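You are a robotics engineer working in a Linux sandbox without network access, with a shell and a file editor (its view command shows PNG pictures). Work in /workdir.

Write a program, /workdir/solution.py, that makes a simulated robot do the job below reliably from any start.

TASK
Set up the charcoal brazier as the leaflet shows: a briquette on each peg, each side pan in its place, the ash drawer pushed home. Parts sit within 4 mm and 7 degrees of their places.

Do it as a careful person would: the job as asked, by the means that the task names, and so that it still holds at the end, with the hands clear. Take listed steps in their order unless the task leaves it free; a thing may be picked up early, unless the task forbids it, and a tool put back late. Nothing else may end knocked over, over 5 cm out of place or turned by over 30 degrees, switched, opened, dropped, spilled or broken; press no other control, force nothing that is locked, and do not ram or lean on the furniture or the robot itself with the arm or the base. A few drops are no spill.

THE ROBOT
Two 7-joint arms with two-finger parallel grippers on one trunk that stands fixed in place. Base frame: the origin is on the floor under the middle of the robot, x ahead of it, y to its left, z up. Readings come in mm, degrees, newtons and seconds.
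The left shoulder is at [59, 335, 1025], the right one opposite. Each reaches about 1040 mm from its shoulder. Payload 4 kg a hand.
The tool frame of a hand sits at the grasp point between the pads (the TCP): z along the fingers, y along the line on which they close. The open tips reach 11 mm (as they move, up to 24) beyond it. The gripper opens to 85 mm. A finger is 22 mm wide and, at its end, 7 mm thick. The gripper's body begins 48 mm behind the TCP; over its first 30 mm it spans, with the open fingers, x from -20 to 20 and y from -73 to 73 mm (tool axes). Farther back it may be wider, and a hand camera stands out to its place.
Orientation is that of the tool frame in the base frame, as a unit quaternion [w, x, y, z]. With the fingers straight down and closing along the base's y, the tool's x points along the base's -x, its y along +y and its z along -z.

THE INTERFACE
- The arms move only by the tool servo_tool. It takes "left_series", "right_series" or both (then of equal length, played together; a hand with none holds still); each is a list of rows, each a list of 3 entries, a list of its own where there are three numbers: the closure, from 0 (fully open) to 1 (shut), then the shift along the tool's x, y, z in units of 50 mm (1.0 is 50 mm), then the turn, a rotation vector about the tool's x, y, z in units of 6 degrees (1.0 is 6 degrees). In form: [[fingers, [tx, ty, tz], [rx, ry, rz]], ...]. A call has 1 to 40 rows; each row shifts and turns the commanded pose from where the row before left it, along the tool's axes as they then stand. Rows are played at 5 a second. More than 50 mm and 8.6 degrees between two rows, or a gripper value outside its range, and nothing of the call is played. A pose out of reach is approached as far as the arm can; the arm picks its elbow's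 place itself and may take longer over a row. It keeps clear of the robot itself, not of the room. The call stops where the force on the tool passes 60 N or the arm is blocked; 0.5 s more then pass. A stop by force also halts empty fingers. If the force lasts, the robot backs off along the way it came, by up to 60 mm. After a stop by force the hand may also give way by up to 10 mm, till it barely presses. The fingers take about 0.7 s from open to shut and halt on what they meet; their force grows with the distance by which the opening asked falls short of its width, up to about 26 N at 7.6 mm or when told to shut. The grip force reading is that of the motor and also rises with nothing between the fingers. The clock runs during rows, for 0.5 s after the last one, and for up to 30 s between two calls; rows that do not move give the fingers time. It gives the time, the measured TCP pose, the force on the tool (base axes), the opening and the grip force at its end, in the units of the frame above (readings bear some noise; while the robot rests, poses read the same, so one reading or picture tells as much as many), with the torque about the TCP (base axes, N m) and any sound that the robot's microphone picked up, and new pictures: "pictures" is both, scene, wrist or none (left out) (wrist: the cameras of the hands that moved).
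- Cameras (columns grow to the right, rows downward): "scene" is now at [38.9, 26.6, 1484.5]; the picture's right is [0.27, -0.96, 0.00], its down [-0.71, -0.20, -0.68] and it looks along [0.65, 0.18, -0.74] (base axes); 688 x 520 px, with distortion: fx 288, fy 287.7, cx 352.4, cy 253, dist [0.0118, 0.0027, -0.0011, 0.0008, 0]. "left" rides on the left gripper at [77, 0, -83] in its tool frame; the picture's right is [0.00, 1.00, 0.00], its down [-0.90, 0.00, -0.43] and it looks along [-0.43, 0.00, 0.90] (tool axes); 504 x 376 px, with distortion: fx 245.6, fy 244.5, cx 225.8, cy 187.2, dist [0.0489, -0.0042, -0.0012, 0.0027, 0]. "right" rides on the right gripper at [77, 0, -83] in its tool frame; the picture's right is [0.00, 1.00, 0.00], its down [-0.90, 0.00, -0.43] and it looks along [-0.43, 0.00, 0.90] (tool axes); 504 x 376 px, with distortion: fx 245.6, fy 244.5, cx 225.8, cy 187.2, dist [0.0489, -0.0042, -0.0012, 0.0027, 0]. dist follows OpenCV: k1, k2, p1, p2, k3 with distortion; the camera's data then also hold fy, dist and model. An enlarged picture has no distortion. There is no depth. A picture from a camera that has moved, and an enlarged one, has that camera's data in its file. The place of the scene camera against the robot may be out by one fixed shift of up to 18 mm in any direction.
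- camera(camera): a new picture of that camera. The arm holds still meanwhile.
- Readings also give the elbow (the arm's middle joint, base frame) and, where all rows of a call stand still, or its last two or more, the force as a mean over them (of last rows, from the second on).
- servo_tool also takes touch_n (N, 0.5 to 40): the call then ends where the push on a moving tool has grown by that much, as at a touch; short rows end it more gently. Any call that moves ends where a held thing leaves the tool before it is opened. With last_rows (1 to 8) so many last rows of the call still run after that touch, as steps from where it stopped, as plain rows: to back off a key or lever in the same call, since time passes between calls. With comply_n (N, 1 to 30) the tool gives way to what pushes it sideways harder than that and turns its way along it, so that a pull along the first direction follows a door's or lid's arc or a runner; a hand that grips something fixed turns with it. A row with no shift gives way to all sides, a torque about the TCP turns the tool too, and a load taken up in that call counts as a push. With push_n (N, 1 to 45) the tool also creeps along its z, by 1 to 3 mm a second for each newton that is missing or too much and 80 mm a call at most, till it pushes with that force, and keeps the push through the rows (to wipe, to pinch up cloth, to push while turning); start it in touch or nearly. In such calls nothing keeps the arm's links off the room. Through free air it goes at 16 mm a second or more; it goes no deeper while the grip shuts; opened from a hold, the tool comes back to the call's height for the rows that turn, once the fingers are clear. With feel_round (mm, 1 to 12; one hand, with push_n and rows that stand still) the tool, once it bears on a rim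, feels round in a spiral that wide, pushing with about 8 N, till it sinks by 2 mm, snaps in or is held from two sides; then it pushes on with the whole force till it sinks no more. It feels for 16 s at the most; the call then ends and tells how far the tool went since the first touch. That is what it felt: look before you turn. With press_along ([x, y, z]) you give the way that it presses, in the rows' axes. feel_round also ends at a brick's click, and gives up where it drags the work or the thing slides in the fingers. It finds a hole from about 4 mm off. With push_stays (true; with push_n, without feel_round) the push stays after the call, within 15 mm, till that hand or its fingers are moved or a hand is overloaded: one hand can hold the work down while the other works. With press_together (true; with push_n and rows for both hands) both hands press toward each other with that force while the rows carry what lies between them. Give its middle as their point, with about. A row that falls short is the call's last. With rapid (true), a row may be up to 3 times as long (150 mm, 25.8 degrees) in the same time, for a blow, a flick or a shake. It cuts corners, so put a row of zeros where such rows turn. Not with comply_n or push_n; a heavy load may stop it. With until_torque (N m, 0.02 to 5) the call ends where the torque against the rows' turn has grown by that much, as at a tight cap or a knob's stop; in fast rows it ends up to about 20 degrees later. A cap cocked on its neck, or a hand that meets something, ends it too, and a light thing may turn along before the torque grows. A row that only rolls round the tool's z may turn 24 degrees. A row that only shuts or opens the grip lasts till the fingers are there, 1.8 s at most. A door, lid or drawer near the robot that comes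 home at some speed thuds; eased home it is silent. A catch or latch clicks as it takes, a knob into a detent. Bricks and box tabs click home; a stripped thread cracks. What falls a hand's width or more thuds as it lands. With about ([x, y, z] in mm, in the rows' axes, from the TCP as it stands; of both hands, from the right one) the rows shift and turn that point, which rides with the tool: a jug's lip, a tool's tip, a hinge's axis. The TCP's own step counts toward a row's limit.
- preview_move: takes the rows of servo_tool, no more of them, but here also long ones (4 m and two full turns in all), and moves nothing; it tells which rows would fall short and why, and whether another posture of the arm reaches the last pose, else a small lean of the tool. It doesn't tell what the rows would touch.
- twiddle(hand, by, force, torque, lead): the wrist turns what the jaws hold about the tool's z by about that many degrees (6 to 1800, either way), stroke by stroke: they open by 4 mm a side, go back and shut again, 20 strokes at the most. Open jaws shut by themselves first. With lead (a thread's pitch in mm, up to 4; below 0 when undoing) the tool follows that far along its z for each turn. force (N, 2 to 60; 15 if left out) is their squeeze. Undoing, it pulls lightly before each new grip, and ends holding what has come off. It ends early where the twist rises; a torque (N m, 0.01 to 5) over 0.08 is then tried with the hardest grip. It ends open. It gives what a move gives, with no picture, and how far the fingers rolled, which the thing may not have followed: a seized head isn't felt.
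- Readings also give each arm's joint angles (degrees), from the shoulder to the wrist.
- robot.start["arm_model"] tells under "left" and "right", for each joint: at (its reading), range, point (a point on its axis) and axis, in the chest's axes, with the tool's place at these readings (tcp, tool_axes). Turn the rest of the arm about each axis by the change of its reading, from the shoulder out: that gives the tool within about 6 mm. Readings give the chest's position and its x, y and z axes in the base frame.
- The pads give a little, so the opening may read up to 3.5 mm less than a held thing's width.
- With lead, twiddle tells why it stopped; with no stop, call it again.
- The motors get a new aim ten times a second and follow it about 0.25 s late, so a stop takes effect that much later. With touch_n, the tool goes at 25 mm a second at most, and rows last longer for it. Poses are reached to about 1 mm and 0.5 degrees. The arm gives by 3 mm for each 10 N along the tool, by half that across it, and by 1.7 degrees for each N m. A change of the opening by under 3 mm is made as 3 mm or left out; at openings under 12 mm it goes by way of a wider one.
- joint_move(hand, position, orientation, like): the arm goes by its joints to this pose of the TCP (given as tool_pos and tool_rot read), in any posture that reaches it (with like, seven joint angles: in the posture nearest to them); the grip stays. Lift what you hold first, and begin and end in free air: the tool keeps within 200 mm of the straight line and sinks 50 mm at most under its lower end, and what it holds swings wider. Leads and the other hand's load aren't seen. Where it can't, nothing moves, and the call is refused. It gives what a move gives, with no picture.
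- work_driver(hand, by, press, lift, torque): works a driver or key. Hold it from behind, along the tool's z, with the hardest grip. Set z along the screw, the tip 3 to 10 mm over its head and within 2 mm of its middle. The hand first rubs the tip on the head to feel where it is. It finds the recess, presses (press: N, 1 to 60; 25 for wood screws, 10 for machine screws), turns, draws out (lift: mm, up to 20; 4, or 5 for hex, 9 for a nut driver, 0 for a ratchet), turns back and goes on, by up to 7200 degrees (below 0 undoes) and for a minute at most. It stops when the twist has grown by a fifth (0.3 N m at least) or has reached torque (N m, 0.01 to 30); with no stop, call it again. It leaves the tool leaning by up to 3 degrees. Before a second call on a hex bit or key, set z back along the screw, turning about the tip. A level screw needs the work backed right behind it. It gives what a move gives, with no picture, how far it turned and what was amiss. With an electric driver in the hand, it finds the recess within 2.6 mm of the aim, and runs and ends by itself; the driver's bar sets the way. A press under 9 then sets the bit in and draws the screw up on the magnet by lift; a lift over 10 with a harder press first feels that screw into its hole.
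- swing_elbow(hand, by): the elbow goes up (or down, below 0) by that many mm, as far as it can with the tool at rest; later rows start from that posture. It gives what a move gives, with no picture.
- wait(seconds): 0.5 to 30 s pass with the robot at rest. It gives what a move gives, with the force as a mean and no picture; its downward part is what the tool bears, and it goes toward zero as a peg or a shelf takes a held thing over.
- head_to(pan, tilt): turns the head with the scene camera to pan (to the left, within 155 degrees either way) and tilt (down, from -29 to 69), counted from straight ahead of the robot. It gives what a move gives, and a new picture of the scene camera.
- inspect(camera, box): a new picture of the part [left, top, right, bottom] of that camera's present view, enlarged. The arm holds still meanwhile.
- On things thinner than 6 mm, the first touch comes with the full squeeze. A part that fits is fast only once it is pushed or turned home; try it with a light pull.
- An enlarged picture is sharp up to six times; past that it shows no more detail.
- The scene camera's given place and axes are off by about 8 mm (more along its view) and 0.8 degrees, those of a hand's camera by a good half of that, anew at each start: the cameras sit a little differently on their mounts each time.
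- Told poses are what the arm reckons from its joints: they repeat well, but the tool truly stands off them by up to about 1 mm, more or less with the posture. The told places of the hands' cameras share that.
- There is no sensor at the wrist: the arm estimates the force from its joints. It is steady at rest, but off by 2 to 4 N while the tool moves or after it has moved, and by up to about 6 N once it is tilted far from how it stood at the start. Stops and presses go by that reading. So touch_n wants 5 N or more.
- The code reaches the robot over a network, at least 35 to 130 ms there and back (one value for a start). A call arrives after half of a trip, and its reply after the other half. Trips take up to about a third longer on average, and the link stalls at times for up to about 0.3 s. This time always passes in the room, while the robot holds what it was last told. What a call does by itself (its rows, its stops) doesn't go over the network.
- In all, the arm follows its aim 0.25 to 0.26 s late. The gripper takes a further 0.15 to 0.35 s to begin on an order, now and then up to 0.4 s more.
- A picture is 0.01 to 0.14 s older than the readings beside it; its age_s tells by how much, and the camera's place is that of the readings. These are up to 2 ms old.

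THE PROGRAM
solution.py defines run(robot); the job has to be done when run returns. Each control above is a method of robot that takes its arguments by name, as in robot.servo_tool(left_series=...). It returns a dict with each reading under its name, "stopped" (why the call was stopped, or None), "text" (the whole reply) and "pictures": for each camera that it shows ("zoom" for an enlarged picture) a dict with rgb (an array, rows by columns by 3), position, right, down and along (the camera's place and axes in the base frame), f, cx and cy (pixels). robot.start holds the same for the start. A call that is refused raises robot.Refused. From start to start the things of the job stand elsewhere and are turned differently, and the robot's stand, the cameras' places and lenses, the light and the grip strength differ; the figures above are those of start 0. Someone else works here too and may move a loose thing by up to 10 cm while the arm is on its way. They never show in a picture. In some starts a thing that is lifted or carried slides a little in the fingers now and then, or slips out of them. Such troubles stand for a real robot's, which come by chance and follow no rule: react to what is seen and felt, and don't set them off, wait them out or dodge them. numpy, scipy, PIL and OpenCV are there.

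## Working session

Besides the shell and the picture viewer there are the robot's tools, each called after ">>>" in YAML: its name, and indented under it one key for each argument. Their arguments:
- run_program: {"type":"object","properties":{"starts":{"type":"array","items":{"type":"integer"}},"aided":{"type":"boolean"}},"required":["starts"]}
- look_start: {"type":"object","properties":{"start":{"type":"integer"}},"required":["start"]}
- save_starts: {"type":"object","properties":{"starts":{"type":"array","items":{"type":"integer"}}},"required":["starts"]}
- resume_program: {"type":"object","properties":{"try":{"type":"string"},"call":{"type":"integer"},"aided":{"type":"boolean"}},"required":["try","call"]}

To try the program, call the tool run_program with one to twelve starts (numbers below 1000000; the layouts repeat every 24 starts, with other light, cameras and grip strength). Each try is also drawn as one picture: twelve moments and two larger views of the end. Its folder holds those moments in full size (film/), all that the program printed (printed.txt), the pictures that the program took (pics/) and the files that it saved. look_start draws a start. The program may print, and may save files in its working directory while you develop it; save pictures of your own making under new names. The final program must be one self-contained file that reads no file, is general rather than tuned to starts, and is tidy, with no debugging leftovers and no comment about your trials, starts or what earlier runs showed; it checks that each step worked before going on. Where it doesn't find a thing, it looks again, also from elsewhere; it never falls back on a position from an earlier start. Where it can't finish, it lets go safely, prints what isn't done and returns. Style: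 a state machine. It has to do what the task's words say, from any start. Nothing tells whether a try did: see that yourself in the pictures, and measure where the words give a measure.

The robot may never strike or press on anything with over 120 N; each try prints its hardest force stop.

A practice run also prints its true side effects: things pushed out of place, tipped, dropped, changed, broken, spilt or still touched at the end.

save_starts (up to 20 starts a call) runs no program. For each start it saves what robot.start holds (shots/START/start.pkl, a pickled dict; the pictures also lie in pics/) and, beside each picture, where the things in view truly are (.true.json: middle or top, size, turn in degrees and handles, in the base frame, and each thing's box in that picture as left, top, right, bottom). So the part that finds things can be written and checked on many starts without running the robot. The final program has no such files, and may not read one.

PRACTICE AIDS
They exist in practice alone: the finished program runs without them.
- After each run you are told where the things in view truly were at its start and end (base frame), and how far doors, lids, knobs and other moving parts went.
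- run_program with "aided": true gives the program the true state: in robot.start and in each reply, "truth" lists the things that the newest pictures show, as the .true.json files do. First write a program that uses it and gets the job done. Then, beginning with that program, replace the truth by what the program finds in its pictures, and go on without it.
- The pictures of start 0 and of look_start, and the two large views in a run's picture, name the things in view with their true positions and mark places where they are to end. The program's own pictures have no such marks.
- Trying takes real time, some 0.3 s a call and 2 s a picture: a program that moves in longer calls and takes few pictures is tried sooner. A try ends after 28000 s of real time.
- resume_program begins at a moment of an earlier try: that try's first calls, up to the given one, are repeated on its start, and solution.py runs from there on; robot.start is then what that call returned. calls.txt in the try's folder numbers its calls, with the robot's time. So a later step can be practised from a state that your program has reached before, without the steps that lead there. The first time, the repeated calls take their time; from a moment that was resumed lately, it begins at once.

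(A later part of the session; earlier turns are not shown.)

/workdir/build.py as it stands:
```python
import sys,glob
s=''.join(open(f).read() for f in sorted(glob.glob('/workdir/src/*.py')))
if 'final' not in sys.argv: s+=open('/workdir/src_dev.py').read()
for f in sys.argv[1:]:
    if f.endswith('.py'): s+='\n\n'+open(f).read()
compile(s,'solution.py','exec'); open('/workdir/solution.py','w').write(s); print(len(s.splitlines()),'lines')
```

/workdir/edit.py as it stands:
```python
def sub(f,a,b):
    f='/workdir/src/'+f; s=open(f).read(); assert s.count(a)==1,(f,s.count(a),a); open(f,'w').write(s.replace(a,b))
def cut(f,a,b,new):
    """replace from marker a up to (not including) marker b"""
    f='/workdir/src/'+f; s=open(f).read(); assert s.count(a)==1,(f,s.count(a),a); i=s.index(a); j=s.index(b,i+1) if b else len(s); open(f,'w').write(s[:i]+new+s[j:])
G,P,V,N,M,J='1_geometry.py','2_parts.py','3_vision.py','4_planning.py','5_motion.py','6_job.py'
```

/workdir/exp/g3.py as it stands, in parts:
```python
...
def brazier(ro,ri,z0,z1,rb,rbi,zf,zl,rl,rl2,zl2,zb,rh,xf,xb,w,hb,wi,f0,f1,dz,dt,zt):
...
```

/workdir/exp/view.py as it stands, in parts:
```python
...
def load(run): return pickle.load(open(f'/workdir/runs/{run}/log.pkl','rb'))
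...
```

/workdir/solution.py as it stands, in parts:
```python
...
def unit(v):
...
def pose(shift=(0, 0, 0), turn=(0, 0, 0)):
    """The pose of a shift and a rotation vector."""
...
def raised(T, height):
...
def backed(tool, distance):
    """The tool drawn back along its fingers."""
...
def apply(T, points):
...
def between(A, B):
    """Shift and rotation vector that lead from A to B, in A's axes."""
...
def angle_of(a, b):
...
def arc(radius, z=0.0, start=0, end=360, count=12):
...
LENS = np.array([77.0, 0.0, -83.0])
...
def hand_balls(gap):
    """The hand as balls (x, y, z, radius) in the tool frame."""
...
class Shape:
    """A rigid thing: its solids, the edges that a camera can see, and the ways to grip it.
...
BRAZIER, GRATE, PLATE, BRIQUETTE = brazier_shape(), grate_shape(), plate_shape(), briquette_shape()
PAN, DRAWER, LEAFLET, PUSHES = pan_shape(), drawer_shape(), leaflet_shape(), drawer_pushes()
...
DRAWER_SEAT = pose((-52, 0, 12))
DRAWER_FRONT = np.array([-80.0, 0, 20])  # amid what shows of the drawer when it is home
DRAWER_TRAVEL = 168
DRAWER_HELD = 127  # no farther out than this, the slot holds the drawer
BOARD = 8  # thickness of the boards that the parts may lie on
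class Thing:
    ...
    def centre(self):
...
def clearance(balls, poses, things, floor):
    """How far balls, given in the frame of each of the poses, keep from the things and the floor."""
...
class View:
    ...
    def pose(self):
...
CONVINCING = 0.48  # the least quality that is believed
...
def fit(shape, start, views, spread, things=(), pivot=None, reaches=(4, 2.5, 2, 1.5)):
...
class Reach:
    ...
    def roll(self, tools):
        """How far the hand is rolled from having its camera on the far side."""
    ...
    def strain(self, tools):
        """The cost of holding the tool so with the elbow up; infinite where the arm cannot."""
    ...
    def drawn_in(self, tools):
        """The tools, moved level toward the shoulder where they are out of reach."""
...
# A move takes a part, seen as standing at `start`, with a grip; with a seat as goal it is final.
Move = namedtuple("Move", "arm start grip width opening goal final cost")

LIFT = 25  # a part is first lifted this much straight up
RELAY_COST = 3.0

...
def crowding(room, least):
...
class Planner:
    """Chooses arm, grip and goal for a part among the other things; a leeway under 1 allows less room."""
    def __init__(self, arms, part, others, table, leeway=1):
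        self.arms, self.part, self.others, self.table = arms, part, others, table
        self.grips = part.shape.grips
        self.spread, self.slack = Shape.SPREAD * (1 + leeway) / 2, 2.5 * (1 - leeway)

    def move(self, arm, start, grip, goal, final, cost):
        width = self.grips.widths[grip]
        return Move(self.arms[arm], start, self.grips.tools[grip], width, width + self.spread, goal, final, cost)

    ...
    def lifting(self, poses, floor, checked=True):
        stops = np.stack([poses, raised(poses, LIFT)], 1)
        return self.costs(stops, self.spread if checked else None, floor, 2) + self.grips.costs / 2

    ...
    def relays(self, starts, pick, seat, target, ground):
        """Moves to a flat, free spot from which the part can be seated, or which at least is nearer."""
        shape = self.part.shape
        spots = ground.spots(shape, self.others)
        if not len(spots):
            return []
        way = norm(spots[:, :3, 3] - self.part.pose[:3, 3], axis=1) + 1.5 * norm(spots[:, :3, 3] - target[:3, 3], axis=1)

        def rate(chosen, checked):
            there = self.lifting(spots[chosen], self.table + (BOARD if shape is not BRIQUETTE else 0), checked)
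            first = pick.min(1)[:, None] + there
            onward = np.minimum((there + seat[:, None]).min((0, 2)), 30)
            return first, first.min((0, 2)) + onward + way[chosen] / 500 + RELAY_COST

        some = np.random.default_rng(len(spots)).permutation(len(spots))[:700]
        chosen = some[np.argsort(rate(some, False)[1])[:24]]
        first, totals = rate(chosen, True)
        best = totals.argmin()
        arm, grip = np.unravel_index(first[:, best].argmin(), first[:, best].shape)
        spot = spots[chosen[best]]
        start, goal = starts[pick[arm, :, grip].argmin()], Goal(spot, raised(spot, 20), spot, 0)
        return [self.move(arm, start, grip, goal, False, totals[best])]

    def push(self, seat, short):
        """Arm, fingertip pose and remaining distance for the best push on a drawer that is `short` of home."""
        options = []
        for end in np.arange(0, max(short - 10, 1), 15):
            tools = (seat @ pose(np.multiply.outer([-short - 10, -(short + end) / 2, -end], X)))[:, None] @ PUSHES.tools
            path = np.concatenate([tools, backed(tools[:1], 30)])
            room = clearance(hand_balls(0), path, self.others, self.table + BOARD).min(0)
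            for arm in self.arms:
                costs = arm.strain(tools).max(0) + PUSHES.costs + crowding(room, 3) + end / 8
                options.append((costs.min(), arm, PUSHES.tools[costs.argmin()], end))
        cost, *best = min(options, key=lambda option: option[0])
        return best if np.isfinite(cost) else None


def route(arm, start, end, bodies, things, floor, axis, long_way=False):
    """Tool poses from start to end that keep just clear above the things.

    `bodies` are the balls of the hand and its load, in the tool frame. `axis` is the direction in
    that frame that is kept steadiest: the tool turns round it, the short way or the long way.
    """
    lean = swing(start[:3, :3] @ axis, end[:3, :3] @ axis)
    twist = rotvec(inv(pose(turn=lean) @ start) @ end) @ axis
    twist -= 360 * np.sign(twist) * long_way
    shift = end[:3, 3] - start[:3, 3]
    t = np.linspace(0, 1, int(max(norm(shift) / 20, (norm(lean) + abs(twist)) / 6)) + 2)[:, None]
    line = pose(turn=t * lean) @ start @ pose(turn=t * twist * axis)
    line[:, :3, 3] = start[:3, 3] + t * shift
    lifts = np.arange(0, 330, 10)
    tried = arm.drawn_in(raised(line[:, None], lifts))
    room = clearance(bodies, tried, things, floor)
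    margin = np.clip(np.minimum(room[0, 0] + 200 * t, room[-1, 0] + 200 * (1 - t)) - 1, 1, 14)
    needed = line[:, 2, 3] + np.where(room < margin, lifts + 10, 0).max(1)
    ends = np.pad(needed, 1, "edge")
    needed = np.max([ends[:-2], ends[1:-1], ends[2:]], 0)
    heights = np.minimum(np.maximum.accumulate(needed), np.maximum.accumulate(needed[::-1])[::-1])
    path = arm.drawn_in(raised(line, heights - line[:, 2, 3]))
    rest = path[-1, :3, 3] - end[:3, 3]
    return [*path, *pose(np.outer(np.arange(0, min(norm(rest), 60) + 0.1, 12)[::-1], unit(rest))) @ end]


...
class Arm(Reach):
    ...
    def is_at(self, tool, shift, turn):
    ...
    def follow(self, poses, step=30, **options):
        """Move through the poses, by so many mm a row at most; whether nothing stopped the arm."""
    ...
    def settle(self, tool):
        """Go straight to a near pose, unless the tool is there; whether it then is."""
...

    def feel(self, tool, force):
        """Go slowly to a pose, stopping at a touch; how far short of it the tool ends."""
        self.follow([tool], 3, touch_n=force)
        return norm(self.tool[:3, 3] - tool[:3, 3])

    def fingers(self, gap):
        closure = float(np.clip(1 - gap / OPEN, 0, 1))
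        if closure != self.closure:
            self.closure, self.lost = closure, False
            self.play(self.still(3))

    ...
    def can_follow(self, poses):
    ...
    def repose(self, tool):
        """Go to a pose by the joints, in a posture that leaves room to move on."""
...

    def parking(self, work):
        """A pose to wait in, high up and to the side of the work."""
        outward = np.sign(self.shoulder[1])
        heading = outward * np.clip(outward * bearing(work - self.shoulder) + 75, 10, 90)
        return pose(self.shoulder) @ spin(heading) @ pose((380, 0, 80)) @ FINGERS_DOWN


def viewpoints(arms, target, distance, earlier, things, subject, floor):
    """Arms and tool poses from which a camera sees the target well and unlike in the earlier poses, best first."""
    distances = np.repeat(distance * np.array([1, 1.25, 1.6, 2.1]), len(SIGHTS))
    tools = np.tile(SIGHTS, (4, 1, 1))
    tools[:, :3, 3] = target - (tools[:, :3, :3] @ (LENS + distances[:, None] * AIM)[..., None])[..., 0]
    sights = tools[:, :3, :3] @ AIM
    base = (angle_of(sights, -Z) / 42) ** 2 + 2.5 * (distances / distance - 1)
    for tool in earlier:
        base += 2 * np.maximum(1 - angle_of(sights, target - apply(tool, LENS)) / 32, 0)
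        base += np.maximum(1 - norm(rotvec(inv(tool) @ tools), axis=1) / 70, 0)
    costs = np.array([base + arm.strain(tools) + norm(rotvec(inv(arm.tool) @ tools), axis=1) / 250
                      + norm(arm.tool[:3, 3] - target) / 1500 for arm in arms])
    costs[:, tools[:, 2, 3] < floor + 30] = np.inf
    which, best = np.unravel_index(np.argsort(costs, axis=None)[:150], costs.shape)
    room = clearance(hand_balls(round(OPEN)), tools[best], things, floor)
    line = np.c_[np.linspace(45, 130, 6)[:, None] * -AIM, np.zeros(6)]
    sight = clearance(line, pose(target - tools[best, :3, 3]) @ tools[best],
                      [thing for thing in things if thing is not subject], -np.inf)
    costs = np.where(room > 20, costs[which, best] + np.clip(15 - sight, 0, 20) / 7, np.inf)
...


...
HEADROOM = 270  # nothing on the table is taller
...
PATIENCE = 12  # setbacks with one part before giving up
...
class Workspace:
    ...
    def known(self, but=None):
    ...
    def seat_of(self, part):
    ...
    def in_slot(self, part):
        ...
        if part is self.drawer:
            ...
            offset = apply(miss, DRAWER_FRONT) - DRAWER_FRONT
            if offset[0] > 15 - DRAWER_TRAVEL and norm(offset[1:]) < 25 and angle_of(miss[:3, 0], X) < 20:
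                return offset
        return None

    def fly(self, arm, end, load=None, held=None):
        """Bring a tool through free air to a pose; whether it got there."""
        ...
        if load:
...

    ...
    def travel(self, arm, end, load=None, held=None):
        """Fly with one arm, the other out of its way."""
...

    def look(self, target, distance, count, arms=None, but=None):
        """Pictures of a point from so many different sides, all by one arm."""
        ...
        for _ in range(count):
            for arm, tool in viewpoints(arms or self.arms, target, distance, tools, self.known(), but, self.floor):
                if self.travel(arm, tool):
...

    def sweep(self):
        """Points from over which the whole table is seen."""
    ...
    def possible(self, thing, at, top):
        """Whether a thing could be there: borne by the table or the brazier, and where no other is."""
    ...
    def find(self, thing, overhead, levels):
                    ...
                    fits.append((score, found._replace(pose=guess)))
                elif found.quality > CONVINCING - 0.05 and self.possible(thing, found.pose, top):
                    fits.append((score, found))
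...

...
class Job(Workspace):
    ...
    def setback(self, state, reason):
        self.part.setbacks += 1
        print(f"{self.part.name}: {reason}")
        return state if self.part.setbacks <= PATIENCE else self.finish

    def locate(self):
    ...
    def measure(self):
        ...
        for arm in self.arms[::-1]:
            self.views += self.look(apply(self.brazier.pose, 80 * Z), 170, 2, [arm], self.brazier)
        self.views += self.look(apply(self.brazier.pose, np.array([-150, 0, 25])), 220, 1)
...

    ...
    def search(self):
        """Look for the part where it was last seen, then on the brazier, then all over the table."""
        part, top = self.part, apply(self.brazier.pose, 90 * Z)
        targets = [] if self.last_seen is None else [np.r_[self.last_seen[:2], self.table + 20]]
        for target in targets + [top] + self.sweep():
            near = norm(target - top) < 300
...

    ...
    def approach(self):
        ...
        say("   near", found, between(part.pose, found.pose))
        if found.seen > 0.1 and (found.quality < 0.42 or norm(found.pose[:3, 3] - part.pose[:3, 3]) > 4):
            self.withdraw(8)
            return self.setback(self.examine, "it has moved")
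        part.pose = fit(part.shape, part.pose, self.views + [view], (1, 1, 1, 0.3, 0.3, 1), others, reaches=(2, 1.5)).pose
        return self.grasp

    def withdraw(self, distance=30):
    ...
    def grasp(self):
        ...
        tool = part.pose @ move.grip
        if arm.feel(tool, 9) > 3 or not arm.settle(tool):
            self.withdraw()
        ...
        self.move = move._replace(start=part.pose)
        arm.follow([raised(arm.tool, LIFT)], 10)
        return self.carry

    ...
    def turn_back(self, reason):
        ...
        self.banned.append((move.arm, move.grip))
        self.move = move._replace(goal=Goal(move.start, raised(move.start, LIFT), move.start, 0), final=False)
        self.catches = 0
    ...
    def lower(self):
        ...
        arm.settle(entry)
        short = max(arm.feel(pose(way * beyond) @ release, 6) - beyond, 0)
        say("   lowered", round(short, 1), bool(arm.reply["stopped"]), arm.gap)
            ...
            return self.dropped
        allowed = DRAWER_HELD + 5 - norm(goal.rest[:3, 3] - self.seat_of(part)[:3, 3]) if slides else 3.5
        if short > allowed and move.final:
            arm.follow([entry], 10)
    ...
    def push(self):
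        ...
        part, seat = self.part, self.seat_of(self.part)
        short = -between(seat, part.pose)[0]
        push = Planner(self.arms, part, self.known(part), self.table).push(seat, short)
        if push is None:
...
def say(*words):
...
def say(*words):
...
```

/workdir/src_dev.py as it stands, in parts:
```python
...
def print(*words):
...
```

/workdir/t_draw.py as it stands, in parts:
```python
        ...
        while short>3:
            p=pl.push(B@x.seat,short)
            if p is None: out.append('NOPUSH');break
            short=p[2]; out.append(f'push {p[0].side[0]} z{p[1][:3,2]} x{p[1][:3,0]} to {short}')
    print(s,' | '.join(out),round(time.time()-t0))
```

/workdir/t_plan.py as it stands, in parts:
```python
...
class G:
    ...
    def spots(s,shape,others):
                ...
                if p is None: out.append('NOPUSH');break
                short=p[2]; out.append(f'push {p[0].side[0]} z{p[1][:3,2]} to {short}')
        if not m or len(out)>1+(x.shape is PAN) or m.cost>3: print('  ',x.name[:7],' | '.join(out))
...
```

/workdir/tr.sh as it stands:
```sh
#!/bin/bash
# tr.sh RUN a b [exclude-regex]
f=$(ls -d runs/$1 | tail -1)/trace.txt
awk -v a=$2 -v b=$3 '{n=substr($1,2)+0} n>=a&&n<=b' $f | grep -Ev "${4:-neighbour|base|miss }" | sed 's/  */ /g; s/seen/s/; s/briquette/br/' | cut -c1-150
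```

```bash
cd /workdir && cp -r src src_v2 && python3 - <<'EOF'
from edit import *
sub(P,'DRAWER_FRONT = np.array([-80.0, 0, 20])','DRAWER_FRONT = np.array([-88.0, 0, 20])')
# planner
sub(N,'Move = namedtuple("Move", "arm start grip width opening goal final cost")','Move = namedtuple("Move", "arm start grip width opening lift goal final cost")')
sub(N,'''LIFT = 25  # a part is first lifted this much straight up
RELAY_COST''','''RELAY_COST''')
sub(N,'''        self.spread, self.slack = Shape.SPREAD * (1 + leeway) / 2, 2.5 * (1 - leeway)
''','''        self.spread, self.slack = Shape.SPREAD * (1 + leeway) / 2, 2.5 * (1 - leeway)
        self.lift = 10 + 15 * leeway ** 2  # a part is first lifted this much straight up
''')
sub(N,'''        return Move(self.arms[arm], start, self.grips.tools[grip], width, width + self.spread, goal, final, cost)''',
'''        return Move(self.arms[arm], start, self.grips.tools[grip], width, width + self.spread, self.lift,
                    goal, final, cost)''')
sub(N,'raised(poses, LIFT)','raised(poses, self.lift)')
sub(N,'''        way = norm(spots[:, :3, 3] - self.part.pose[:3, 3], axis=1) + 1.5 * norm(spots[:, :3, 3] - target[:3, 3], axis=1)
''','''        way = norm(spots[:, :3, 3] - self.part.pose[:3, 3], axis=1) + 1.5 * norm(spots[:, :3, 3] - target[:3, 3], axis=1)
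        for thing in self.others:
            if thing.shape is BRAZIER:
                way += 6 * np.maximum(240 - norm(spots[:, :2, 3] - thing.centre[:2], axis=1), 0)
''')
cut(N,'    def push(self, seat, short):','\n\ndef route','''    def push(self, seat, offset):
        """Arm, fingertip poses and remaining distance for the best push on a drawer at this offset from home.

        The fingertips start behind the handle, which may hang low, and soon rise to its proper height.
        """
        short, options = -offset[0], []
        for end in np.arange(0, max(short - 10, 1), 15):
            stops = pose([[-short - 10, offset[1], max(offset[2], -5)], [-max(short - 40, end), 0, 0], [-end, 0, 0]])
            tools = (seat @ stops)[:, None] @ PUSHES.tools
            path = np.concatenate([tools, backed(tools[:1], 30)])
            room = clearance(hand_balls(0), path, self.others, self.table + BOARD).min(0)
            for arm in self.arms:
                costs = arm.strain(tools).max(0) + PUSHES.costs + crowding(room, 3) + end / 8
                options.append((costs.min(), arm, tools[:, costs.argmin()], end))
        cost, *best = min(options, key=lambda option: option[0])
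        return best if np.isfinite(cost) else None
''')
# motion
cut(M,'    def feel(self, tool, force):','    def fingers','''    def feel(self, poses, force):
        """Go slowly through the poses, stopping at a touch; how far short of the last the tool ends."""
        self.follow(poses, 3, touch_n=force)
        return norm(self.tool[:3, 3] - poses[-1][:3, 3])

''')
sub(M,'def viewpoints(arms, target, distance, earlier, things, subject, floor):','def viewpoints(arms, target, distance, earlier, apart, things, subject, floor):')
sub(M,'''    """Arms and tool poses from which a camera sees the target well and unlike in the earlier poses, best first."""''','''    """Arms and tool poses that see the target well, from some degrees apart from the earlier ones; best first."""''')
sub(M,'base += 2 * np.maximum(1 - angle_of(sights, target - apply(tool, LENS)) / 32, 0)','base += np.maximum(apart - angle_of(sights, target - apply(tool, LENS)), 0) / 16')
# job
cut(J,'    def fly(self','    def park','''    def outside(self, tool, bodies):
        """The tool, moved level away from the brazier as far as it takes to get out from under the trough."""
        if not self.surveyed:
            return tool
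        away = unit((tool[:3, 3] - self.brazier.centre) * [1, 1, 0])
        tools = pose(np.outer(np.arange(0, 130, 10), away)) @ tool
        room = clearance(bodies, raised(tools[:, None], np.arange(0, 120, 12)), [self.brazier], -np.inf)
        return tools[np.argmax(room.min(1) > min(room[0, 0], 4) - 1)]

    def fly(self, arm, end, load=None, held=None):
        """Bring a tool through free air to a pose; whether it got there."""
        bodies, axis, things = hand_balls(round(arm.gap)), Z, self.known(load)
        if load:
            bodies = np.vstack([bodies, np.c_[apply(held, load.shape.skin[:, :3]), load.shape.skin[:, 3] + 2]])
            axis = held[:3, 2]
        first, last = self.outside(arm.tool, bodies), self.outside(end, bodies)

        def way(start, long_way=False):
            return [start, *route(arm, start, last, bodies, things, self.floor, axis, long_way), end]

        paths = sorted((way(first), way(first, True)), key=lambda path: arm.roll(np.array(path)).max() // 165)
        path = next((path for path in paths if arm.can_follow(path)), None)
        if path is None:
            high = [arm.drawn_in(raised(tool, max(self.table + HEADROOM + 60 - tool[2, 3], 0))) for tool in (first, last)]
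            if not (arm.follow([first, high[0]]) and arm.repose(high[1])):
                return False
            path = way(arm.tool)
        return arm.follow(path) and (arm.is_at(end, 6, 3) or arm.is_at(end, 45, 6) and arm.settle(end))

''')
sub(J,'def look(self, target, distance, count, arms=None, but=None):','def look(self, target, distance, count, arms=None, but=None, apart=32):')
sub(J,'''            for arm, tool in viewpoints(arms or self.arms, target, distance, tools, self.known(), but, self.floor):''','''            options = viewpoints(arms or self.arms, target, distance, tools, apart, self.known(), but, self.floor)
            for arm, tool in options:''')
sub(J,'170, 2, [arm], self.brazier)','170, 3, [arm], self.brazier, apart=65)')
sub(J,'offset[0] > 15 - DRAWER_TRAVEL','offset[0] > 8 - DRAWER_TRAVEL')
sub(J,'''                elif found.quality > CONVINCING - 0.05 and self.possible(thing, found.pose, top):''','''                elif (found.quality > CONVINCING - 0.05 and found.seen > (0.33 if shape is BRIQUETTE else 0)
                      and self.possible(thing, found.pose, top)):''')
sub(J,'''        """Look for the part where it was last seen, then on the brazier, then all over the table."""''','''        """Look for the part where it was last seen, on the brazier, under its trough, and all over the table."""''')
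sub(J,'''        for target in targets + [top] + self.sweep():''','''        targets += [top, *apply(self.brazier.pose, arc(115, 20, 45, 405, 4)), *self.sweep()]
        for target in targets:''')
sub(J,'''        if found.seen > 0.1 and (found.quality < 0.42 or norm(found.pose[:3, 3] - part.pose[:3, 3]) > 4):
            self.withdraw(8)
            return self.setback(self.examine, "it has moved")
        part.pose = fit(part.shape, part.pose, self.views + [view], (1, 1, 1, 0.3, 0.3, 1), others, reaches=(2, 1.5)).pose
        return self.grasp
''','''        if found.seen > 0.1:
            if found.quality < 0.42 or norm(apply(found.pose, part.shape.centre) - part.centre) > 7:
                self.withdraw(8)
                return self.setback(self.examine, "it has moved")
            views = self.views + [view]
            part.pose = fit(part.shape, found.pose, views, (1, 1, 1, 1, 1, 1), others, reaches=(2, 1.5)).pose
        return self.grasp
''')
sub(J,'arm.feel(tool, 9)','arm.feel([tool], 9)')
sub(J,'raised(arm.tool, LIFT)','raised(arm.tool, move.lift)')
sub(J,'raised(move.start, LIFT)','raised(move.start, move.lift)')
sub(J,'arm.feel(pose(way * beyond) @ release, 6)','arm.feel([pose(way * beyond) @ release], 6)')
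sub(J,'''        allowed = DRAWER_HELD + 5 - norm(goal.rest[:3, 3] - self.seat_of(part)[:3, 3]) if slides else 3.5
''','''        allowed = max(DRAWER_HELD - norm(goal.rest[:3, 3] - self.seat_of(part)[:3, 3]), 5) if slides else 3.5
''')
sub(P,'DRAWER_HELD = 127  # no farther out than this, the slot holds the drawer','DRAWER_HELD = 132  # no farther out than this, the slot holds the drawer up')
cut(J,'        short = -between(seat, part.pose)[0]\n','        part.setbacks += 1\n        return self.examine if part.setbacks <= PATIENCE else self.finish\n\n    def finish','''        offset = between(seat, part.pose)[:3]
        push = Planner(self.arms, part, self.known(part), self.table).push(seat, offset)
        if push is None:
            self.pushed = True
            return self.setback(self.examine if offset[0] > -3 else self.plan, "no way to push it")
        arm, (start, level, last), end = push
        arm.fingers(0)
        if self.travel(arm, backed(start, 30)) and arm.settle(start):
            left = arm.feel([level, pose(4 * seat[:3, 0]) @ last], 25)
            say("   pushed", offset, end, round(left, 1), arm.reply["stopped"], arm.gap, arm.reply[f"{arm.side}_ft_force"])
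            clear = pose(-12 * seat[:3, 0]) @ arm.tool
            arm.follow([clear, backed(clear, 30)], 12)
            part.pose, self.pushed = seat @ pose(-max(end + left - 4, 0) * X), end == 0
''')
EOF
sed -i 's/p=pl.push(B@x.seat,short)/p=pl.push(B@x.seat,np.array([-short,0,-min(short,80)\/16]))/; s/z{p\[1\]\[:3,2\]} x{p\[1\]\[:3,0\]}/z{p[1][0][:3,2]}/; s/z{p\[1\]\[:3,2\]} to/z{p[1][0][:3,2]} to/' t_draw.py t_plan.py
python3 t_draw.py 5 7 10 12 16 17 20 21 2 | cut -c1-200; python3 build.py; python3 -m pyflakes solution.py 2>/dev/null | head
```

```text
{'g': 168, 'p': 168, 'q': 414, 'k': 260, 'd': 291} 135
5 r tilt42 w16 at[-82.  -0.  14.] c14.0 via[ 750. -136.] | r tilt20 w2 at[-49. -41.  12.] c8.6 | short125 | push l z[ 0.5 -0.6 -0.6] to 0.0 6
7 r tilt0 w16 at[-87.  -0.   9.] c9.9 via[ 720. -179.] | r tilt30 w16 at[-99.   0.  12.] c5.8 | short115 | push r z[ 0.4 -0.6 -0.6] to 0.0 6
10 r tilt35 w2 at[  6. -41.  14.] c11.7 via[ 789. -167.] | r tilt30 w16 at[-99.   0.  12.] c5.6 | short115 | push l z[ 0.4 -0.8 -0.4] to 0.0 5
12 r tilt25 w2 at[-50. -41.  12.] c9.7 | short138 | push r z[ 0.5 -0.5 -0.6] to 15.0 | push r z[ 0.3 -0.5 -0.8] to 0.0 3
16 r tilt25 w2 at[-50. -41.  12.] c9.7 | short138 | push r z[ 0.6 -0.5 -0.6] to 15.0 | push r z[ 0.3 -0.5 -0.8] to 0.0 3
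17 r tilt35 w2 at[  6. -41.  14.] c13.6 via[ 806. -188.] | r tilt20 w2 at[-49. -41.  12.] c7.8 | short125 | push r z[ 0.5 -0.6 -0.6] to 15.0 | push r z[ 0.3 -0.5 -0.8] to 0.0 5
20 r tilt30 w2 at[-50. -41.  13.] c12.9 | short150 | push r z[ 0.6 -0.5 -0.6] to 15.0 | push r z[ 0.3 -0.5 -0.8] to 0.0 2
21 r tilt20 w2 at[-49. -41.  12.] c8.5 | short125 | push r z[ 0.5 -0.6 -0.6] to 15.0 | push r z[ 0.3 -0.5 -0.8] to 0.0 2
2 l tilt40 w6 at[-66.  30.  21.] c5.6 | short95 | push l z[-0.3  0.5 -0.8] to 0.0 3
1817 lines
```

>>> run_program:
  starts: [31,43,38,40,33,44]
  aided: true

```text
start 31: the program ran to its end; ended at 1138 s after 564 calls; force stops 0; side effects: none; picture: runs/012_start31/film.png
truly, at the start (base frame, mm): charcoal brazier middle [637.0, -414.0, 794.0], turned -138.0 degrees; ash drawer middle [732.0, -107.0, 765.0], turned 44.0 degrees; fire grate middle [817.0, -235.0, 770.0], turned 77.0 degrees; charcoal briquette middle [237.0, -565.0, 766.0], turned 45.0 degrees; charcoal briquette middle [255.0, -629.0, 766.0], turned -124.0 degrees; charcoal briquette middle [332.0, -644.0, 766.0], turned -137.0 degrees; charcoal briquette middle [359.0, -723.0, 766.0], turned -132.0 degrees; charcoal briquette middle [559.0, -798.0, 758.0], turned -157.0 degrees; corn side pan middle [460.0, -587.0, 766.0], turned -135.0 degrees; kimchi side pan middle [350.0, -477.0, 766.0], turned -135.0 degrees; garlic side pan middle [515.0, -642.0, 766.0], turned -135.0 degrees; chilli side pan middle [405.0, -532.0, 766.0], turned -135.0 degrees; domed grill plate middle [1002.0, -110.0, 771.0], turned 50.0 degrees; pan board middle [398.0, -603.0, 744.0], turned -135.0 degrees
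truly, at the end (base frame, mm): charcoal brazier middle [637.0, -414.0, 794.0], turned -138.0 degrees; charcoal briquette middle [627.0, -373.0, 822.0], turned 73.0 degrees; charcoal briquette middle [607.0, -441.0, 822.0], turned -168.0 degrees; charcoal briquette middle [598.0, -401.0, 822.0], turned -108.0 degrees; charcoal briquette middle [645.0, -454.0, 822.0], turned -108.0 degrees; charcoal briquette middle [668.0, -386.0, 822.0], turned 13.0 degrees; corn side pan middle [575.0, -345.0, 843.0], turned -138.0 degrees; kimchi side pan middle [568.0, -479.0, 843.0], turned -47.0 degrees; garlic side pan middle [701.0, -484.0, 843.0], turned 42.0 degrees; chilli side pan middle [706.0, -352.0, 843.0], turned 132.0 degrees; domed grill plate middle [637.0, -413.0, 866.0], turned -33.0 degrees
[92] fire grate: not where it was
[518] ash drawer: it caught on the way in
[522] ash drawer: it caught on the way in
[564] The brazier is set up.
calls 565 cpu 153

start 43: the program ran to its end; ended at 1523 s after 708 calls; force stops 0; side effects: none; picture: runs/012_start43/film.png
truly, at the start (base frame, mm): charcoal brazier middle [408.0, 640.0, 794.0], turned -44.0 degrees; ash drawer middle [66.0, 773.0, 765.0], turned -44.0 degrees; fire grate middle [239.0, 783.0, 770.0], turned -44.0 degrees; charcoal briquette middle [553.0, 169.0, 756.0], turned 128.0 degrees; charcoal briquette middle [651.0, 215.0, 762.0], turned 176.0 degrees; charcoal briquette middle [655.0, 330.0, 766.0], turned 65.0 degrees; charcoal briquette middle [719.0, 260.0, 756.0], turned 36.0 degrees; charcoal briquette middle [810.0, 554.0, 758.0], turned -55.0 degrees; charcoal briquette middle [794.0, 368.0, 763.0], turned 74.0 degrees; corn side pan middle [587.0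, 460.0, 766.0], turned -45.0 degrees; kimchi side pan middle [477.0, 350.0, 766.0], turned -45.0 degrees; garlic side pan middle [642.0, 515.0, 766.0], turned -45.0 degrees; chilli side pan middle [532.0, 405.0, 766.0], turned -45.0 degrees; domed grill plate middle [189.0, 1031.0, 772.0], turned 175.0 degrees; pan board middle [603.0, 398.0, 744.0], turned -45.0 degrees
truly, at the end (base frame, mm): charcoal brazier middle [408.0, 640.0, 794.0], turned -44.0 degrees; ash drawer middle [369.0, 677.0, 770.0], turned -44.0 degrees; corn side pan middle [344.0, 572.0, 843.0], turned -43.0 degrees; kimchi side pan middle [476.0, 574.0, 843.0], turned 46.0 degrees; garlic side pan middle [472.0, 709.0, 843.0], turned 137.0 degrees; chilli side pan middle [340.0, 706.0, 843.0], turned -134.0 degrees; domed grill plate middle [408.0, 640.0, 866.0], turned 136.0 degrees; grate board middle [171.0, 832.0, 744.0], turned -44.0 degrees
[283] briquette 1: not where it was
[295] briquette 1: not where it was
[307] briquette 1: not where it was
[323] briquette 1: not where it was
[384] joint_move None
[392] briquette 1: not where it was
[422] briquette 1: not where it was
[432] joint_move None
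[440] briquette 1: not where it was
[708] The brazier is set up.
calls 709 cpu 272

start 38: the program ran to its end; ended at 1085 s after 539 calls; force stops 0; side effects: none; picture: runs/012_start38/film.png
truly, at the start (base frame, mm): charcoal brazier middle [408.0, 621.0, 794.0], turned -44.0 degrees; ash drawer middle [61.0, 799.0, 765.0], turned -42.0 degrees; fire grate middle [233.0, 814.0, 770.0], turned -42.0 degrees; charcoal briquette middle [568.0, 178.0, 764.0], turned -99.0 degrees; charcoal briquette middle [645.0, 214.0, 766.0], turned -124.0 degrees; charcoal briquette middle [654.0, 300.0, 766.0], turned -25.0 degrees; charcoal briquette middle [725.0, 304.0, 766.0], turned -14.0 degrees; charcoal briquette middle [792.0, 373.0, 766.0], turned 129.0 degrees; charcoal briquette middle [891.0, 442.0, 758.0], turned 127.0 degrees; corn side pan middle [610.0, 436.0, 766.0], turned -47.0 degrees; kimchi side pan middle [496.0, 330.0, 766.0], turned -47.0 degrees; garlic side pan middle [788.0, 543.0, 762.0], turned -129.0 degrees; chilli side pan middle [553.0, 383.0, 766.0], turned -47.0 degrees; domed grill plate middle [109.0, 985.0, 772.0], turned -17.0 degrees; pan board middle [624.0, 374.0, 744.0], turned -47.0 degrees; charcoal brazier leaflet middle [617.0, 908.0, 873.0], turned -38.0 degrees
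truly, at the end (base frame, mm): charcoal brazier middle [408.0, 621.0, 794.0], turned -44.0 degrees; ash drawer middle [370.0, 659.0, 770.0], turned -44.0 degrees; corn side pan middle [345.0, 554.0, 843.0], turned -44.0 degrees; kimchi side pan middle [476.0, 557.0, 843.0], turned 48.0 degrees; garlic side pan middle [474.0, 689.0, 843.0], turned 135.0 degrees; chilli side pan middle [342.0, 686.0, 843.0], turned -134.0 degrees; domed grill plate middle [408.0, 621.0, 866.0], turned -59.0 degrees; grate board middle [164.0, 861.0, 744.0], turned -42.0 degrees
[209] briquette 2: the arm does not get to the goal
[539] The brazier is set up.
calls 540 cpu 150

start 40: the program ran to its end; ended at 1107 s after 548 calls; force stops 0; side effects: none; picture: runs/012_start40/film.png
truly, at the start (base frame, mm): charcoal brazier middle [676.0, -443.0, 794.0], turned -133.0 degrees; ash drawer middle [820.0, -82.0, 765.0], turned -135.0 degrees; fire grate middle [826.0, -255.0, 770.0], turned -135.0 degrees; charcoal briquette middle [197.0, -651.0, 756.0], turned -86.0 degrees; charcoal briquette middle [264.0, -687.0, 764.0], turned -98.0 degrees; charcoal briquette middle [361.0, -672.0, 766.0], turned -113.0 degrees; charcoal briquette middle [368.0, -742.0, 766.0], turned -102.0 degrees; charcoal briquette middle [439.0, -749.0, 766.0], turned -91.0 degrees; charcoal briquette middle [570.0, -875.0, 758.0], turned 69.0 degrees; corn side pan middle [495.0, -622.0, 766.0], turned -135.0 degrees; kimchi side pan middle [385.0, -512.0, 766.0], turned -135.0 degrees; garlic side pan middle [581.0, -749.0, 765.0], turned -63.0 degrees; chilli side pan middle [440.0, -567.0, 766.0], turned -135.0 degrees; domed grill plate middle [1039.0, -205.0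, 772.0], turned -42.0 degrees; pan board middle [434.0, -638.0, 744.0], turned -135.0 degrees
truly, at the end (base frame, mm): charcoal brazier middle [676.0, -443.0, 794.0], turned -133.0 degrees; ash drawer middle [713.0, -405.0, 770.0], turned -133.0 degrees; charcoal briquette middle [637.0, -435.0, 822.0], turned -43.0 degrees; charcoal briquette middle [649.0, -474.0, 822.0], turned 77.0 degrees; charcoal briquette middle [704.0, -414.0, 822.0], turned -44.0 degrees; charcoal briquette middle [688.0, -483.0, 822.0], turned -103.0 degrees; charcoal briquette middle [715.0, -454.0, 822.0], turned -163.0 degrees; charcoal briquette middle [664.0, -405.0, 822.0], turned 76.0 degrees; corn side pan middle [608.0, -379.0, 843.0], turned -135.0 degrees; kimchi side pan middle [612.0, -513.0, 843.0], turned -43.0 degrees; garlic side pan middle [744.0, -508.0, 843.0], turned 46.0 degrees; chilli side pan middle [740.0, -375.0, 843.0], turned 137.0 degrees; domed grill plate middle [677.0, -443.0, 866.0], turned -148.0 degrees
[97] servo_tool stopped in row 8 (right hand): the held thing left the tool; the commanded pose is now the measured one
[98] fire grate: it slipped out of the fingers
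[304] joint_move None
[548] The brazier is set up.
calls 549 cpu 146

start 33: the program ran to its end; ended at 946 s after 478 calls; force stops 0; side effects: none; picture: runs/012_start33/film.png
truly, at the start (base frame, mm): charcoal brazier middle [372.0, 736.0, 794.0], turned -44.0 degrees; ash drawer middle [25.0, 937.0, 765.0], turned -56.0 degrees; fire grate middle [196.0, 909.0, 770.0], turned -56.0 degrees; charcoal briquette middle [534.0, 319.0, 766.0], turned -58.0 degrees; charcoal briquette middle [559.0, 382.0, 766.0], turned 39.0 degrees; charcoal briquette middle [601.0, 431.0, 766.0], turned -23.0 degrees; charcoal briquette middle [693.0, 407.0, 763.0], turned 164.0 degrees; charcoal briquette middle [792.0, 632.0, 758.0], turned 159.0 degrees; charcoal briquette middle [711.0, 706.0, 758.0], turned -54.0 degrees; corn side pan middle [552.0, 566.0, 766.0], turned -45.0 degrees; kimchi side pan middle [441.0, 455.0, 766.0], turned -45.0 degrees; garlic side pan middle [607.0, 621.0, 766.0], turned -45.0 degrees; chilli side pan middle [496.0, 511.0, 766.0], turned -45.0 degrees; domed grill plate middle [164.0, 1161.0, 772.0], turned -54.0 degrees; pan board middle [568.0, 504.0, 744.0], turned -45.0 degrees
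truly, at the end (base frame, mm): charcoal brazier middle [372.0, 736.0, 794.0], turned -44.0 degrees; ash drawer middle [332.0, 772.0, 770.0], turned -44.0 degrees; corn side pan middle [308.0, 668.0, 843.0], turned -43.0 degrees; kimchi side pan middle [440.0, 671.0, 843.0], turned 46.0 degrees; garlic side pan middle [435.0, 804.0, 843.0], turned 137.0 degrees; chilli side pan middle [304.0, 800.0, 843.0], turned -134.0 degrees; domed grill plate middle [372.0, 736.0, 866.0], turned -103.0 degrees
[168] briquette 1: not where it was
[446] ash drawer: it caught on the way in
[450] ash drawer: it caught on the way in
[478] The brazier is set up.
calls 479 cpu 139

start 44: the program ran to its end; ended at 1040 s after 507 calls; force stops 0; side effects: none; picture: runs/012_start44/film.png
truly, at the start (base frame, mm): charcoal brazier middle [664.0, -442.0, 794.0], turned -134.0 degrees; ash drawer middle [838.0, -65.0, 765.0], turned -138.0 degrees; fire grate middle [834.0, -239.0, 770.0], turned -138.0 degrees; charcoal briquette middle [283.0, -594.0, 766.0], turned -135.0 degrees; charcoal briquette middle [332.0, -692.0, 766.0], turned -133.0 degrees; charcoal briquette middle [368.0, -742.0, 766.0], turned -102.0 degrees; charcoal briquette middle [522.0, -920.0, 758.0], turned -3.0 degrees; charcoal briquette middle [417.0, -854.0, 758.0], turned 64.0 degrees; corn side pan middle [495.0, -622.0, 766.0], turned -135.0 degrees; kimchi side pan middle [385.0, -512.0, 766.0], turned -135.0 degrees; garlic side pan middle [550.0, -678.0, 766.0], turned -135.0 degrees; chilli side pan middle [440.0, -567.0, 766.0], turned -135.0 degrees; domed grill plate middle [989.0, -137.0, 772.0], turned -134.0 degrees; pan board middle [433.0, -639.0, 744.0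], turned -135.0 degrees
truly, at the end (base frame, mm): charcoal brazier middle [664.0, -442.0, 794.0], turned -134.0 degrees; ash drawer middle [701.0, -403.0, 770.0], turned -134.0 degrees; charcoal briquette middle [704.0, -452.0, 822.0], turned 16.0 degrees; charcoal briquette middle [692.0, -413.0, 822.0], turned -44.0 degrees; charcoal briquette middle [637.0, -471.0, 822.0], turned -163.0 degrees; charcoal briquette middle [675.0, -481.0, 822.0], turned 77.0 degrees; charcoal briquette middle [624.0, -432.0, 822.0], turned 16.0 degrees; charcoal briquette middle [653.0, -404.0, 822.0], turned 16.0 degrees; corn side pan middle [598.0, -377.0, 843.0], turned -134.0 degrees; kimchi side pan middle [599.0, -511.0, 843.0], turned -44.0 degrees; garlic side pan middle [731.0, -508.0, 843.0], turned 46.0 degrees; chilli side pan middle [729.0, -374.0, 843.0], turned 136.0 degrees; domed grill plate middle [663.0, -442.0, 866.0], turned 121.0 degrees
[406] servo_tool stopped in row 4 (right hand): the arm was blocked; the commanded pose is now the measured one
[464] ash drawer: it caught on the way in
[469] ash drawer: it caught on the way in
[474] ash drawer: it caught on the way in
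[478] ash drawer: it caught on the way in
[507] The brazier is set up.
calls 508 cpu 137
```

```bash
cd /workdir && cat > check.py <<'EOF'
"""end state of aided runs against the truth"""
import pickle,glob,sys,numpy as np
def check(run):
    L=pickle.load(open(run+'/log.pkl','rb')); last={}; br={}
    for n,kw,r in L:
        if isinstance(r,dict):
            for t in r.get('truth') or []: last[t['name']]=t
    B=last['charcoal brazier']; a=np.radians(B['yaw']); R=np.array([[np.cos(a),np.sin(a)],[-np.sin(a),np.cos(a)]])
    loc=lambda t:R@(np.array(t['centre'][:2])-B['centre'][:2]); wrap=lambda x,p:(x+p/2)%p-p/2
    for n,kw,r in L:
        if isinstance(r,dict):
            for t in r.get('truth') or []:
                if 'briq' in t['name'] and np.linalg.norm(loc(t))<60 and t['centre'][2]<824:
                    p=loc(t); k=round(np.degrees(np.arctan2(p[1],p[0]))/60)%6; br[k]=t
    out={}
    def add(name,t,xy,z,yaw,per): out[name]=(np.linalg.norm(np.r_[loc(t)-xy,t['centre'][2]-z]),max(abs(wrap(t['yaw']-B['yaw']-yaw,per)),t['tilt']))
    u=lambda d:np.array([np.cos(np.radians(d)),np.sin(np.radians(d))])
    add('grate',last['fire grate'],0,818,0,60); add('plate',last['domed grill plate'],0,866,0,15); add('drawer',last['ash drawer'],np.array([-52,0]),770,0,360)
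    for f,d in(('kimchi',0),('corn',-90),('chilli',180),('garlic',90)): add(f,last[f+' side pan'],93.4*u(d),843,d+90,360)
    for k,t in br.items(): add(f'b{k}',t,41*u(60*k),822,30,60)
    print(run[5:],'OK ' if len(out)==13 and all(d<4 and a<7 for d,a in out.values()) else 'BAD',' '.join(f'{k[:3]} {d:.1f}/{a:.0f}' for k,(d,a) in out.items()))
for pat in sys.argv[1:]:
    for run in sorted(glob.glob('runs/'+pat)): check(run)
EOF
python3 check.py '012*'; for s in 31 33 44; do echo == $s; ./tr.sh 012_start$s 400 900 | awk '/examine ash/{p=1} p' | head -24; done
```

```text
012_start31 OK  gra 0.0/0 pla 1.0/0 dra 1.3/0 kim 2.5/1 cor 0.6/0 chi 0.6/0 gar 1.6/0 b2 1.1/1 b3 0.8/1 b1 0.5/0 b4 1.7/1 b0 0.6/0 b5 0.3/0
012_start33 OK  gra 2.0/0 pla 0.0/1 dra 2.6/0 kim 0.8/0 cor 1.2/1 chi 1.2/0 gar 2.0/1 b2 0.2/0 b1 1.4/0 b3 0.7/0 b0 1.6/0 b4 0.7/0 b5 1.6/1
012_start38 OK  gra 1.4/1 pla 0.0/0 dra 2.0/0 kim 1.2/2 cor 1.9/0 chi 1.2/0 gar 1.4/1 b1 2.3/1 b2 2.4/0 b0 0.7/0 b3 1.6/1 b5 2.1/1 b4 2.4/0
012_start40 OK  gra 0.0/0 pla 1.0/0 dra 1.5/0 kim 1.7/0 cor 0.4/2 chi 0.4/0 gar 1.3/1 b2 2.0/0 b3 1.0/1 b1 0.8/0 b4 1.2/1 b0 1.4/0 b5 1.5/0
012_start43 BAD gra 1.0/0 pla 0.0/0 dra 1.8/0 kim 1.4/0 cor 1.2/1 chi 1.4/0 gar 2.0/1 b1 1.8/0 b2 0.2/1 b0 0.7/0 b3 2.1/0 b5 0.9/180 b4 1.4/0
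012_start44 OK  gra 0.0/0 pla 1.0/0 dra 1.8/0 kim 1.8/0 cor 1.2/0 chi 0.8/0 gar 1.1/0 b2 0.2/0 b3 0.7/0 b1 0.5/1 b4 1.4/0 b0 1.6/1 b5 0.2/0
== 31
[482] examine ash drawer q0.58 s0.41 at[ 733.6 -107.8 746.4] yaw44.0 tilt0.0
[482] move right tilt0 w16 at[-87. -0. 9.] c11.1 via[ 413. -565. 748.] 1
[487] near q0.69 s0.26 at[ 733.2 -107.1 746.9] yaw44.0 tilt0.2 [ 0.2 0.8 0.6 0.1 -0.1 -0. ]
[489] gap 15.9 28.4
[493] in hand q0.49 s0.21 at[ 416. -565.6 768.6] yaw-89.2 tilt0.9 [-0.1 2. 0.7 -0.3 -0.9 0.7]
[495] lowered 0 True 15.9
[504] examine ash drawer q0.57 s0.42 at[ 413.5 -565.1 746.1] yaw-90.6 tilt0.0
[504] move right tilt30 w16 at[-99. 0. 12.] c5.4 off2 1
[509] near q0.61 s0.06 at[ 412.6 -566.2 746.8] yaw-90.9 tilt1.1 [ 1.1 -1. 0.7 -0.6 0.9 -0.3]
[511] gap 15.9 27.9
[516] in hand q0.46 s0.02 at[ 819.5 -248.6 753.2] yaw-138.2 tilt0.7 [ 0.1 -1.9 -1.7 0. 0.6 -0.1]
[517] lowered 55.3 True 15.9
[518] !! ash drawer: it caught on the way in
[519] in hand q0.45 s0.02 at[ 819.1 -248.4 754.4] yaw-138.8 tilt1.0 [ 0.1 -2.5 1.5 0.3 -0.8 -0.7]
[521] lowered 55.3 True 15.9
[522] !! ash drawer: it caught on the way in
[523] in hand q0.44 s0.02 at[ 820.3 -249.4 755.9] yaw-138.0 tilt1.1 [-0. -1.5 1.3 0.8 -0.6 -0.2]
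[525] lowered 2.4 False 15.9
[534] examine ash drawer q0.55 s0.28 at[ 764.4 -301.6 751.1] yaw-137.9 tilt0.0
[534] drawer [-117.4 0.8 -1.1]
[540] pushed [-117.4 0.8 -1.1] 15.0 1.6 None 0.0 [0.2, 4.0, 0.8]
[548] examine ash drawer q0.59 s0.14 at[ 685.9 -371.3 752.3] yaw-138.3 tilt0.0
[548] drawer [-12.4 0.4 0.1]
[553] pushed [-12.4 0.4 0.1] 0.0 5.3 None 0.0 [7.0, 7.8, -0.1]
== 33
[433] examine ash drawer q0.68 s0.41 at[ 24.6 938.4 747.1] yaw-56.4 tilt0.0
[433] move left tilt0 w16 at[-87. 0. 9.] c1.3 off2 1
[438] near q0.61 s0.11 at[ 25.2 937. 746.8] yaw-56.3 tilt0.5 [ 1.5 -0.3 -0.4 -0.5 0.2 0.1]
[440] gap 15.9 38.7
[444] in hand q0.53 s0.05 at[193.9 907.1 755.3] yaw-43.6 tilt0.7 [ 0.6 0.5 0.9 0.3 -0.7 -0.1]
[445] lowered 138.7 True 15.9
[446] !! ash drawer: it caught on the way in
[447] in hand q0.50 s0.05 at[193.7 907.2 754.3] yaw-43.2 tilt0.3 [ 0.4 0.9 0.8 0.2 -0.3 0.2]
[449] lowered 138.4 True 15.9
[450] !! ash drawer: it caught on the way in
[451] in hand q0.48 s0.05 at[193.3 906.9 755.8] yaw-43.6 tilt0.7 [ 0.2 0.7 0.5 -0.4 -0.4 0.4]
[454] lowered 1.6 False 15.9
[463] examine ash drawer q0.64 s0.17 at[311.9 793.2 752.1] yaw-43.6 tilt0.0
[463] drawer [-29.8 -0.4 -0.5]
[468] pushed [-29.8 -0.4 -0.5] 0.0 4.7 None 0.0 [-8.2, 4.2, 3.2]
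[476] examine ash drawer q0.65 s0.08 at[332.2 773.1 750.9] yaw-43.7 tilt0.0
[476] drawer [-1.2 -0.8 -1.7]
[478] !! The brazier is set up.
== 44
[427] examine ash drawer q0.69 s0.42 at[838.9 -65.5 747.1] yaw-138.1 tilt0.0
[427] move right tilt30 w2 at[103. 4. 13.] c12.2 via[ 864. -168. 748.] 1
[432] near q0.68 s0.22 at[839.1 -65.9 747.5] yaw-138.5 tilt0.4 [ 0.1 0.4 0.3 0.3 -0.2 -0.4]
[434] gap 3.2 21.7
[438] in hand q0.70 s0.16 at[ 862.9 -168.4 765.6] yaw-89.8 tilt0.7 [ 0.3 -2. -2.1 -0.6 -0.4 0.2]
[440] lowered 0 True 3.2
[449] examine ash drawer q0.64 s0.43 at[ 866. -167.8 747.3] yaw-90.1 tilt0.0
[449] move right tilt42 w6 at[-66. 30. 22.] c6.3 off2 1
[454] near q0.74 s0.25 at[ 865.8 -168.9 748.1] yaw-90.2 tilt0.1 [ 1.1 -0.2 0.8 0. -0.1 -0. ]
[456] gap 7.2 25.6
[460] in hand q0.75 s0.11 at[ 835. -262.9 753.8] yaw-133.7 tilt0.0 [-0.8 -1. -0.9 0.3 -0.1 -0.2]
[463] lowered 73.1 True 7.2
[464] !! ash drawer: it caught on the way in
[465] in hand q0.73 s0.11 at[ 834. -265.3 754.3] yaw-133.8 tilt0.5 [-0.7 -1. -0.5 -0.3 -0.1 -0.1]
[468] lowered 72.8 True 7.2
[469] !! ash drawer: it caught on the way in
[470] in hand q0.73 s0.10 at[ 833.9 -265.5 757.4] yaw-133.5 tilt0.5 [-0. -1.9 1.2 -0.5 -0.3 0. ]
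[473] lowered 72.5 True 7.2
[474] !! ash drawer: it caught on the way in
[475] in hand q0.73 s0.11 at[ 836.6 -266.6 749.7] yaw-134.1 tilt1.1 [-1.2 -1.1 -0.9 0.1 0.4 -0.3]
[477] lowered 74.4 True 7.2
[478] !! ash drawer: it caught on the way in
[479] in hand q0.71 s0.11 at[ 833.9 -265.5 758.4] yaw-133.5 tilt0.9 [-0.3 -1.4 -0.3 -0.5 0.7 -0.1]
[482] lowered 1.8 False 7.2
```

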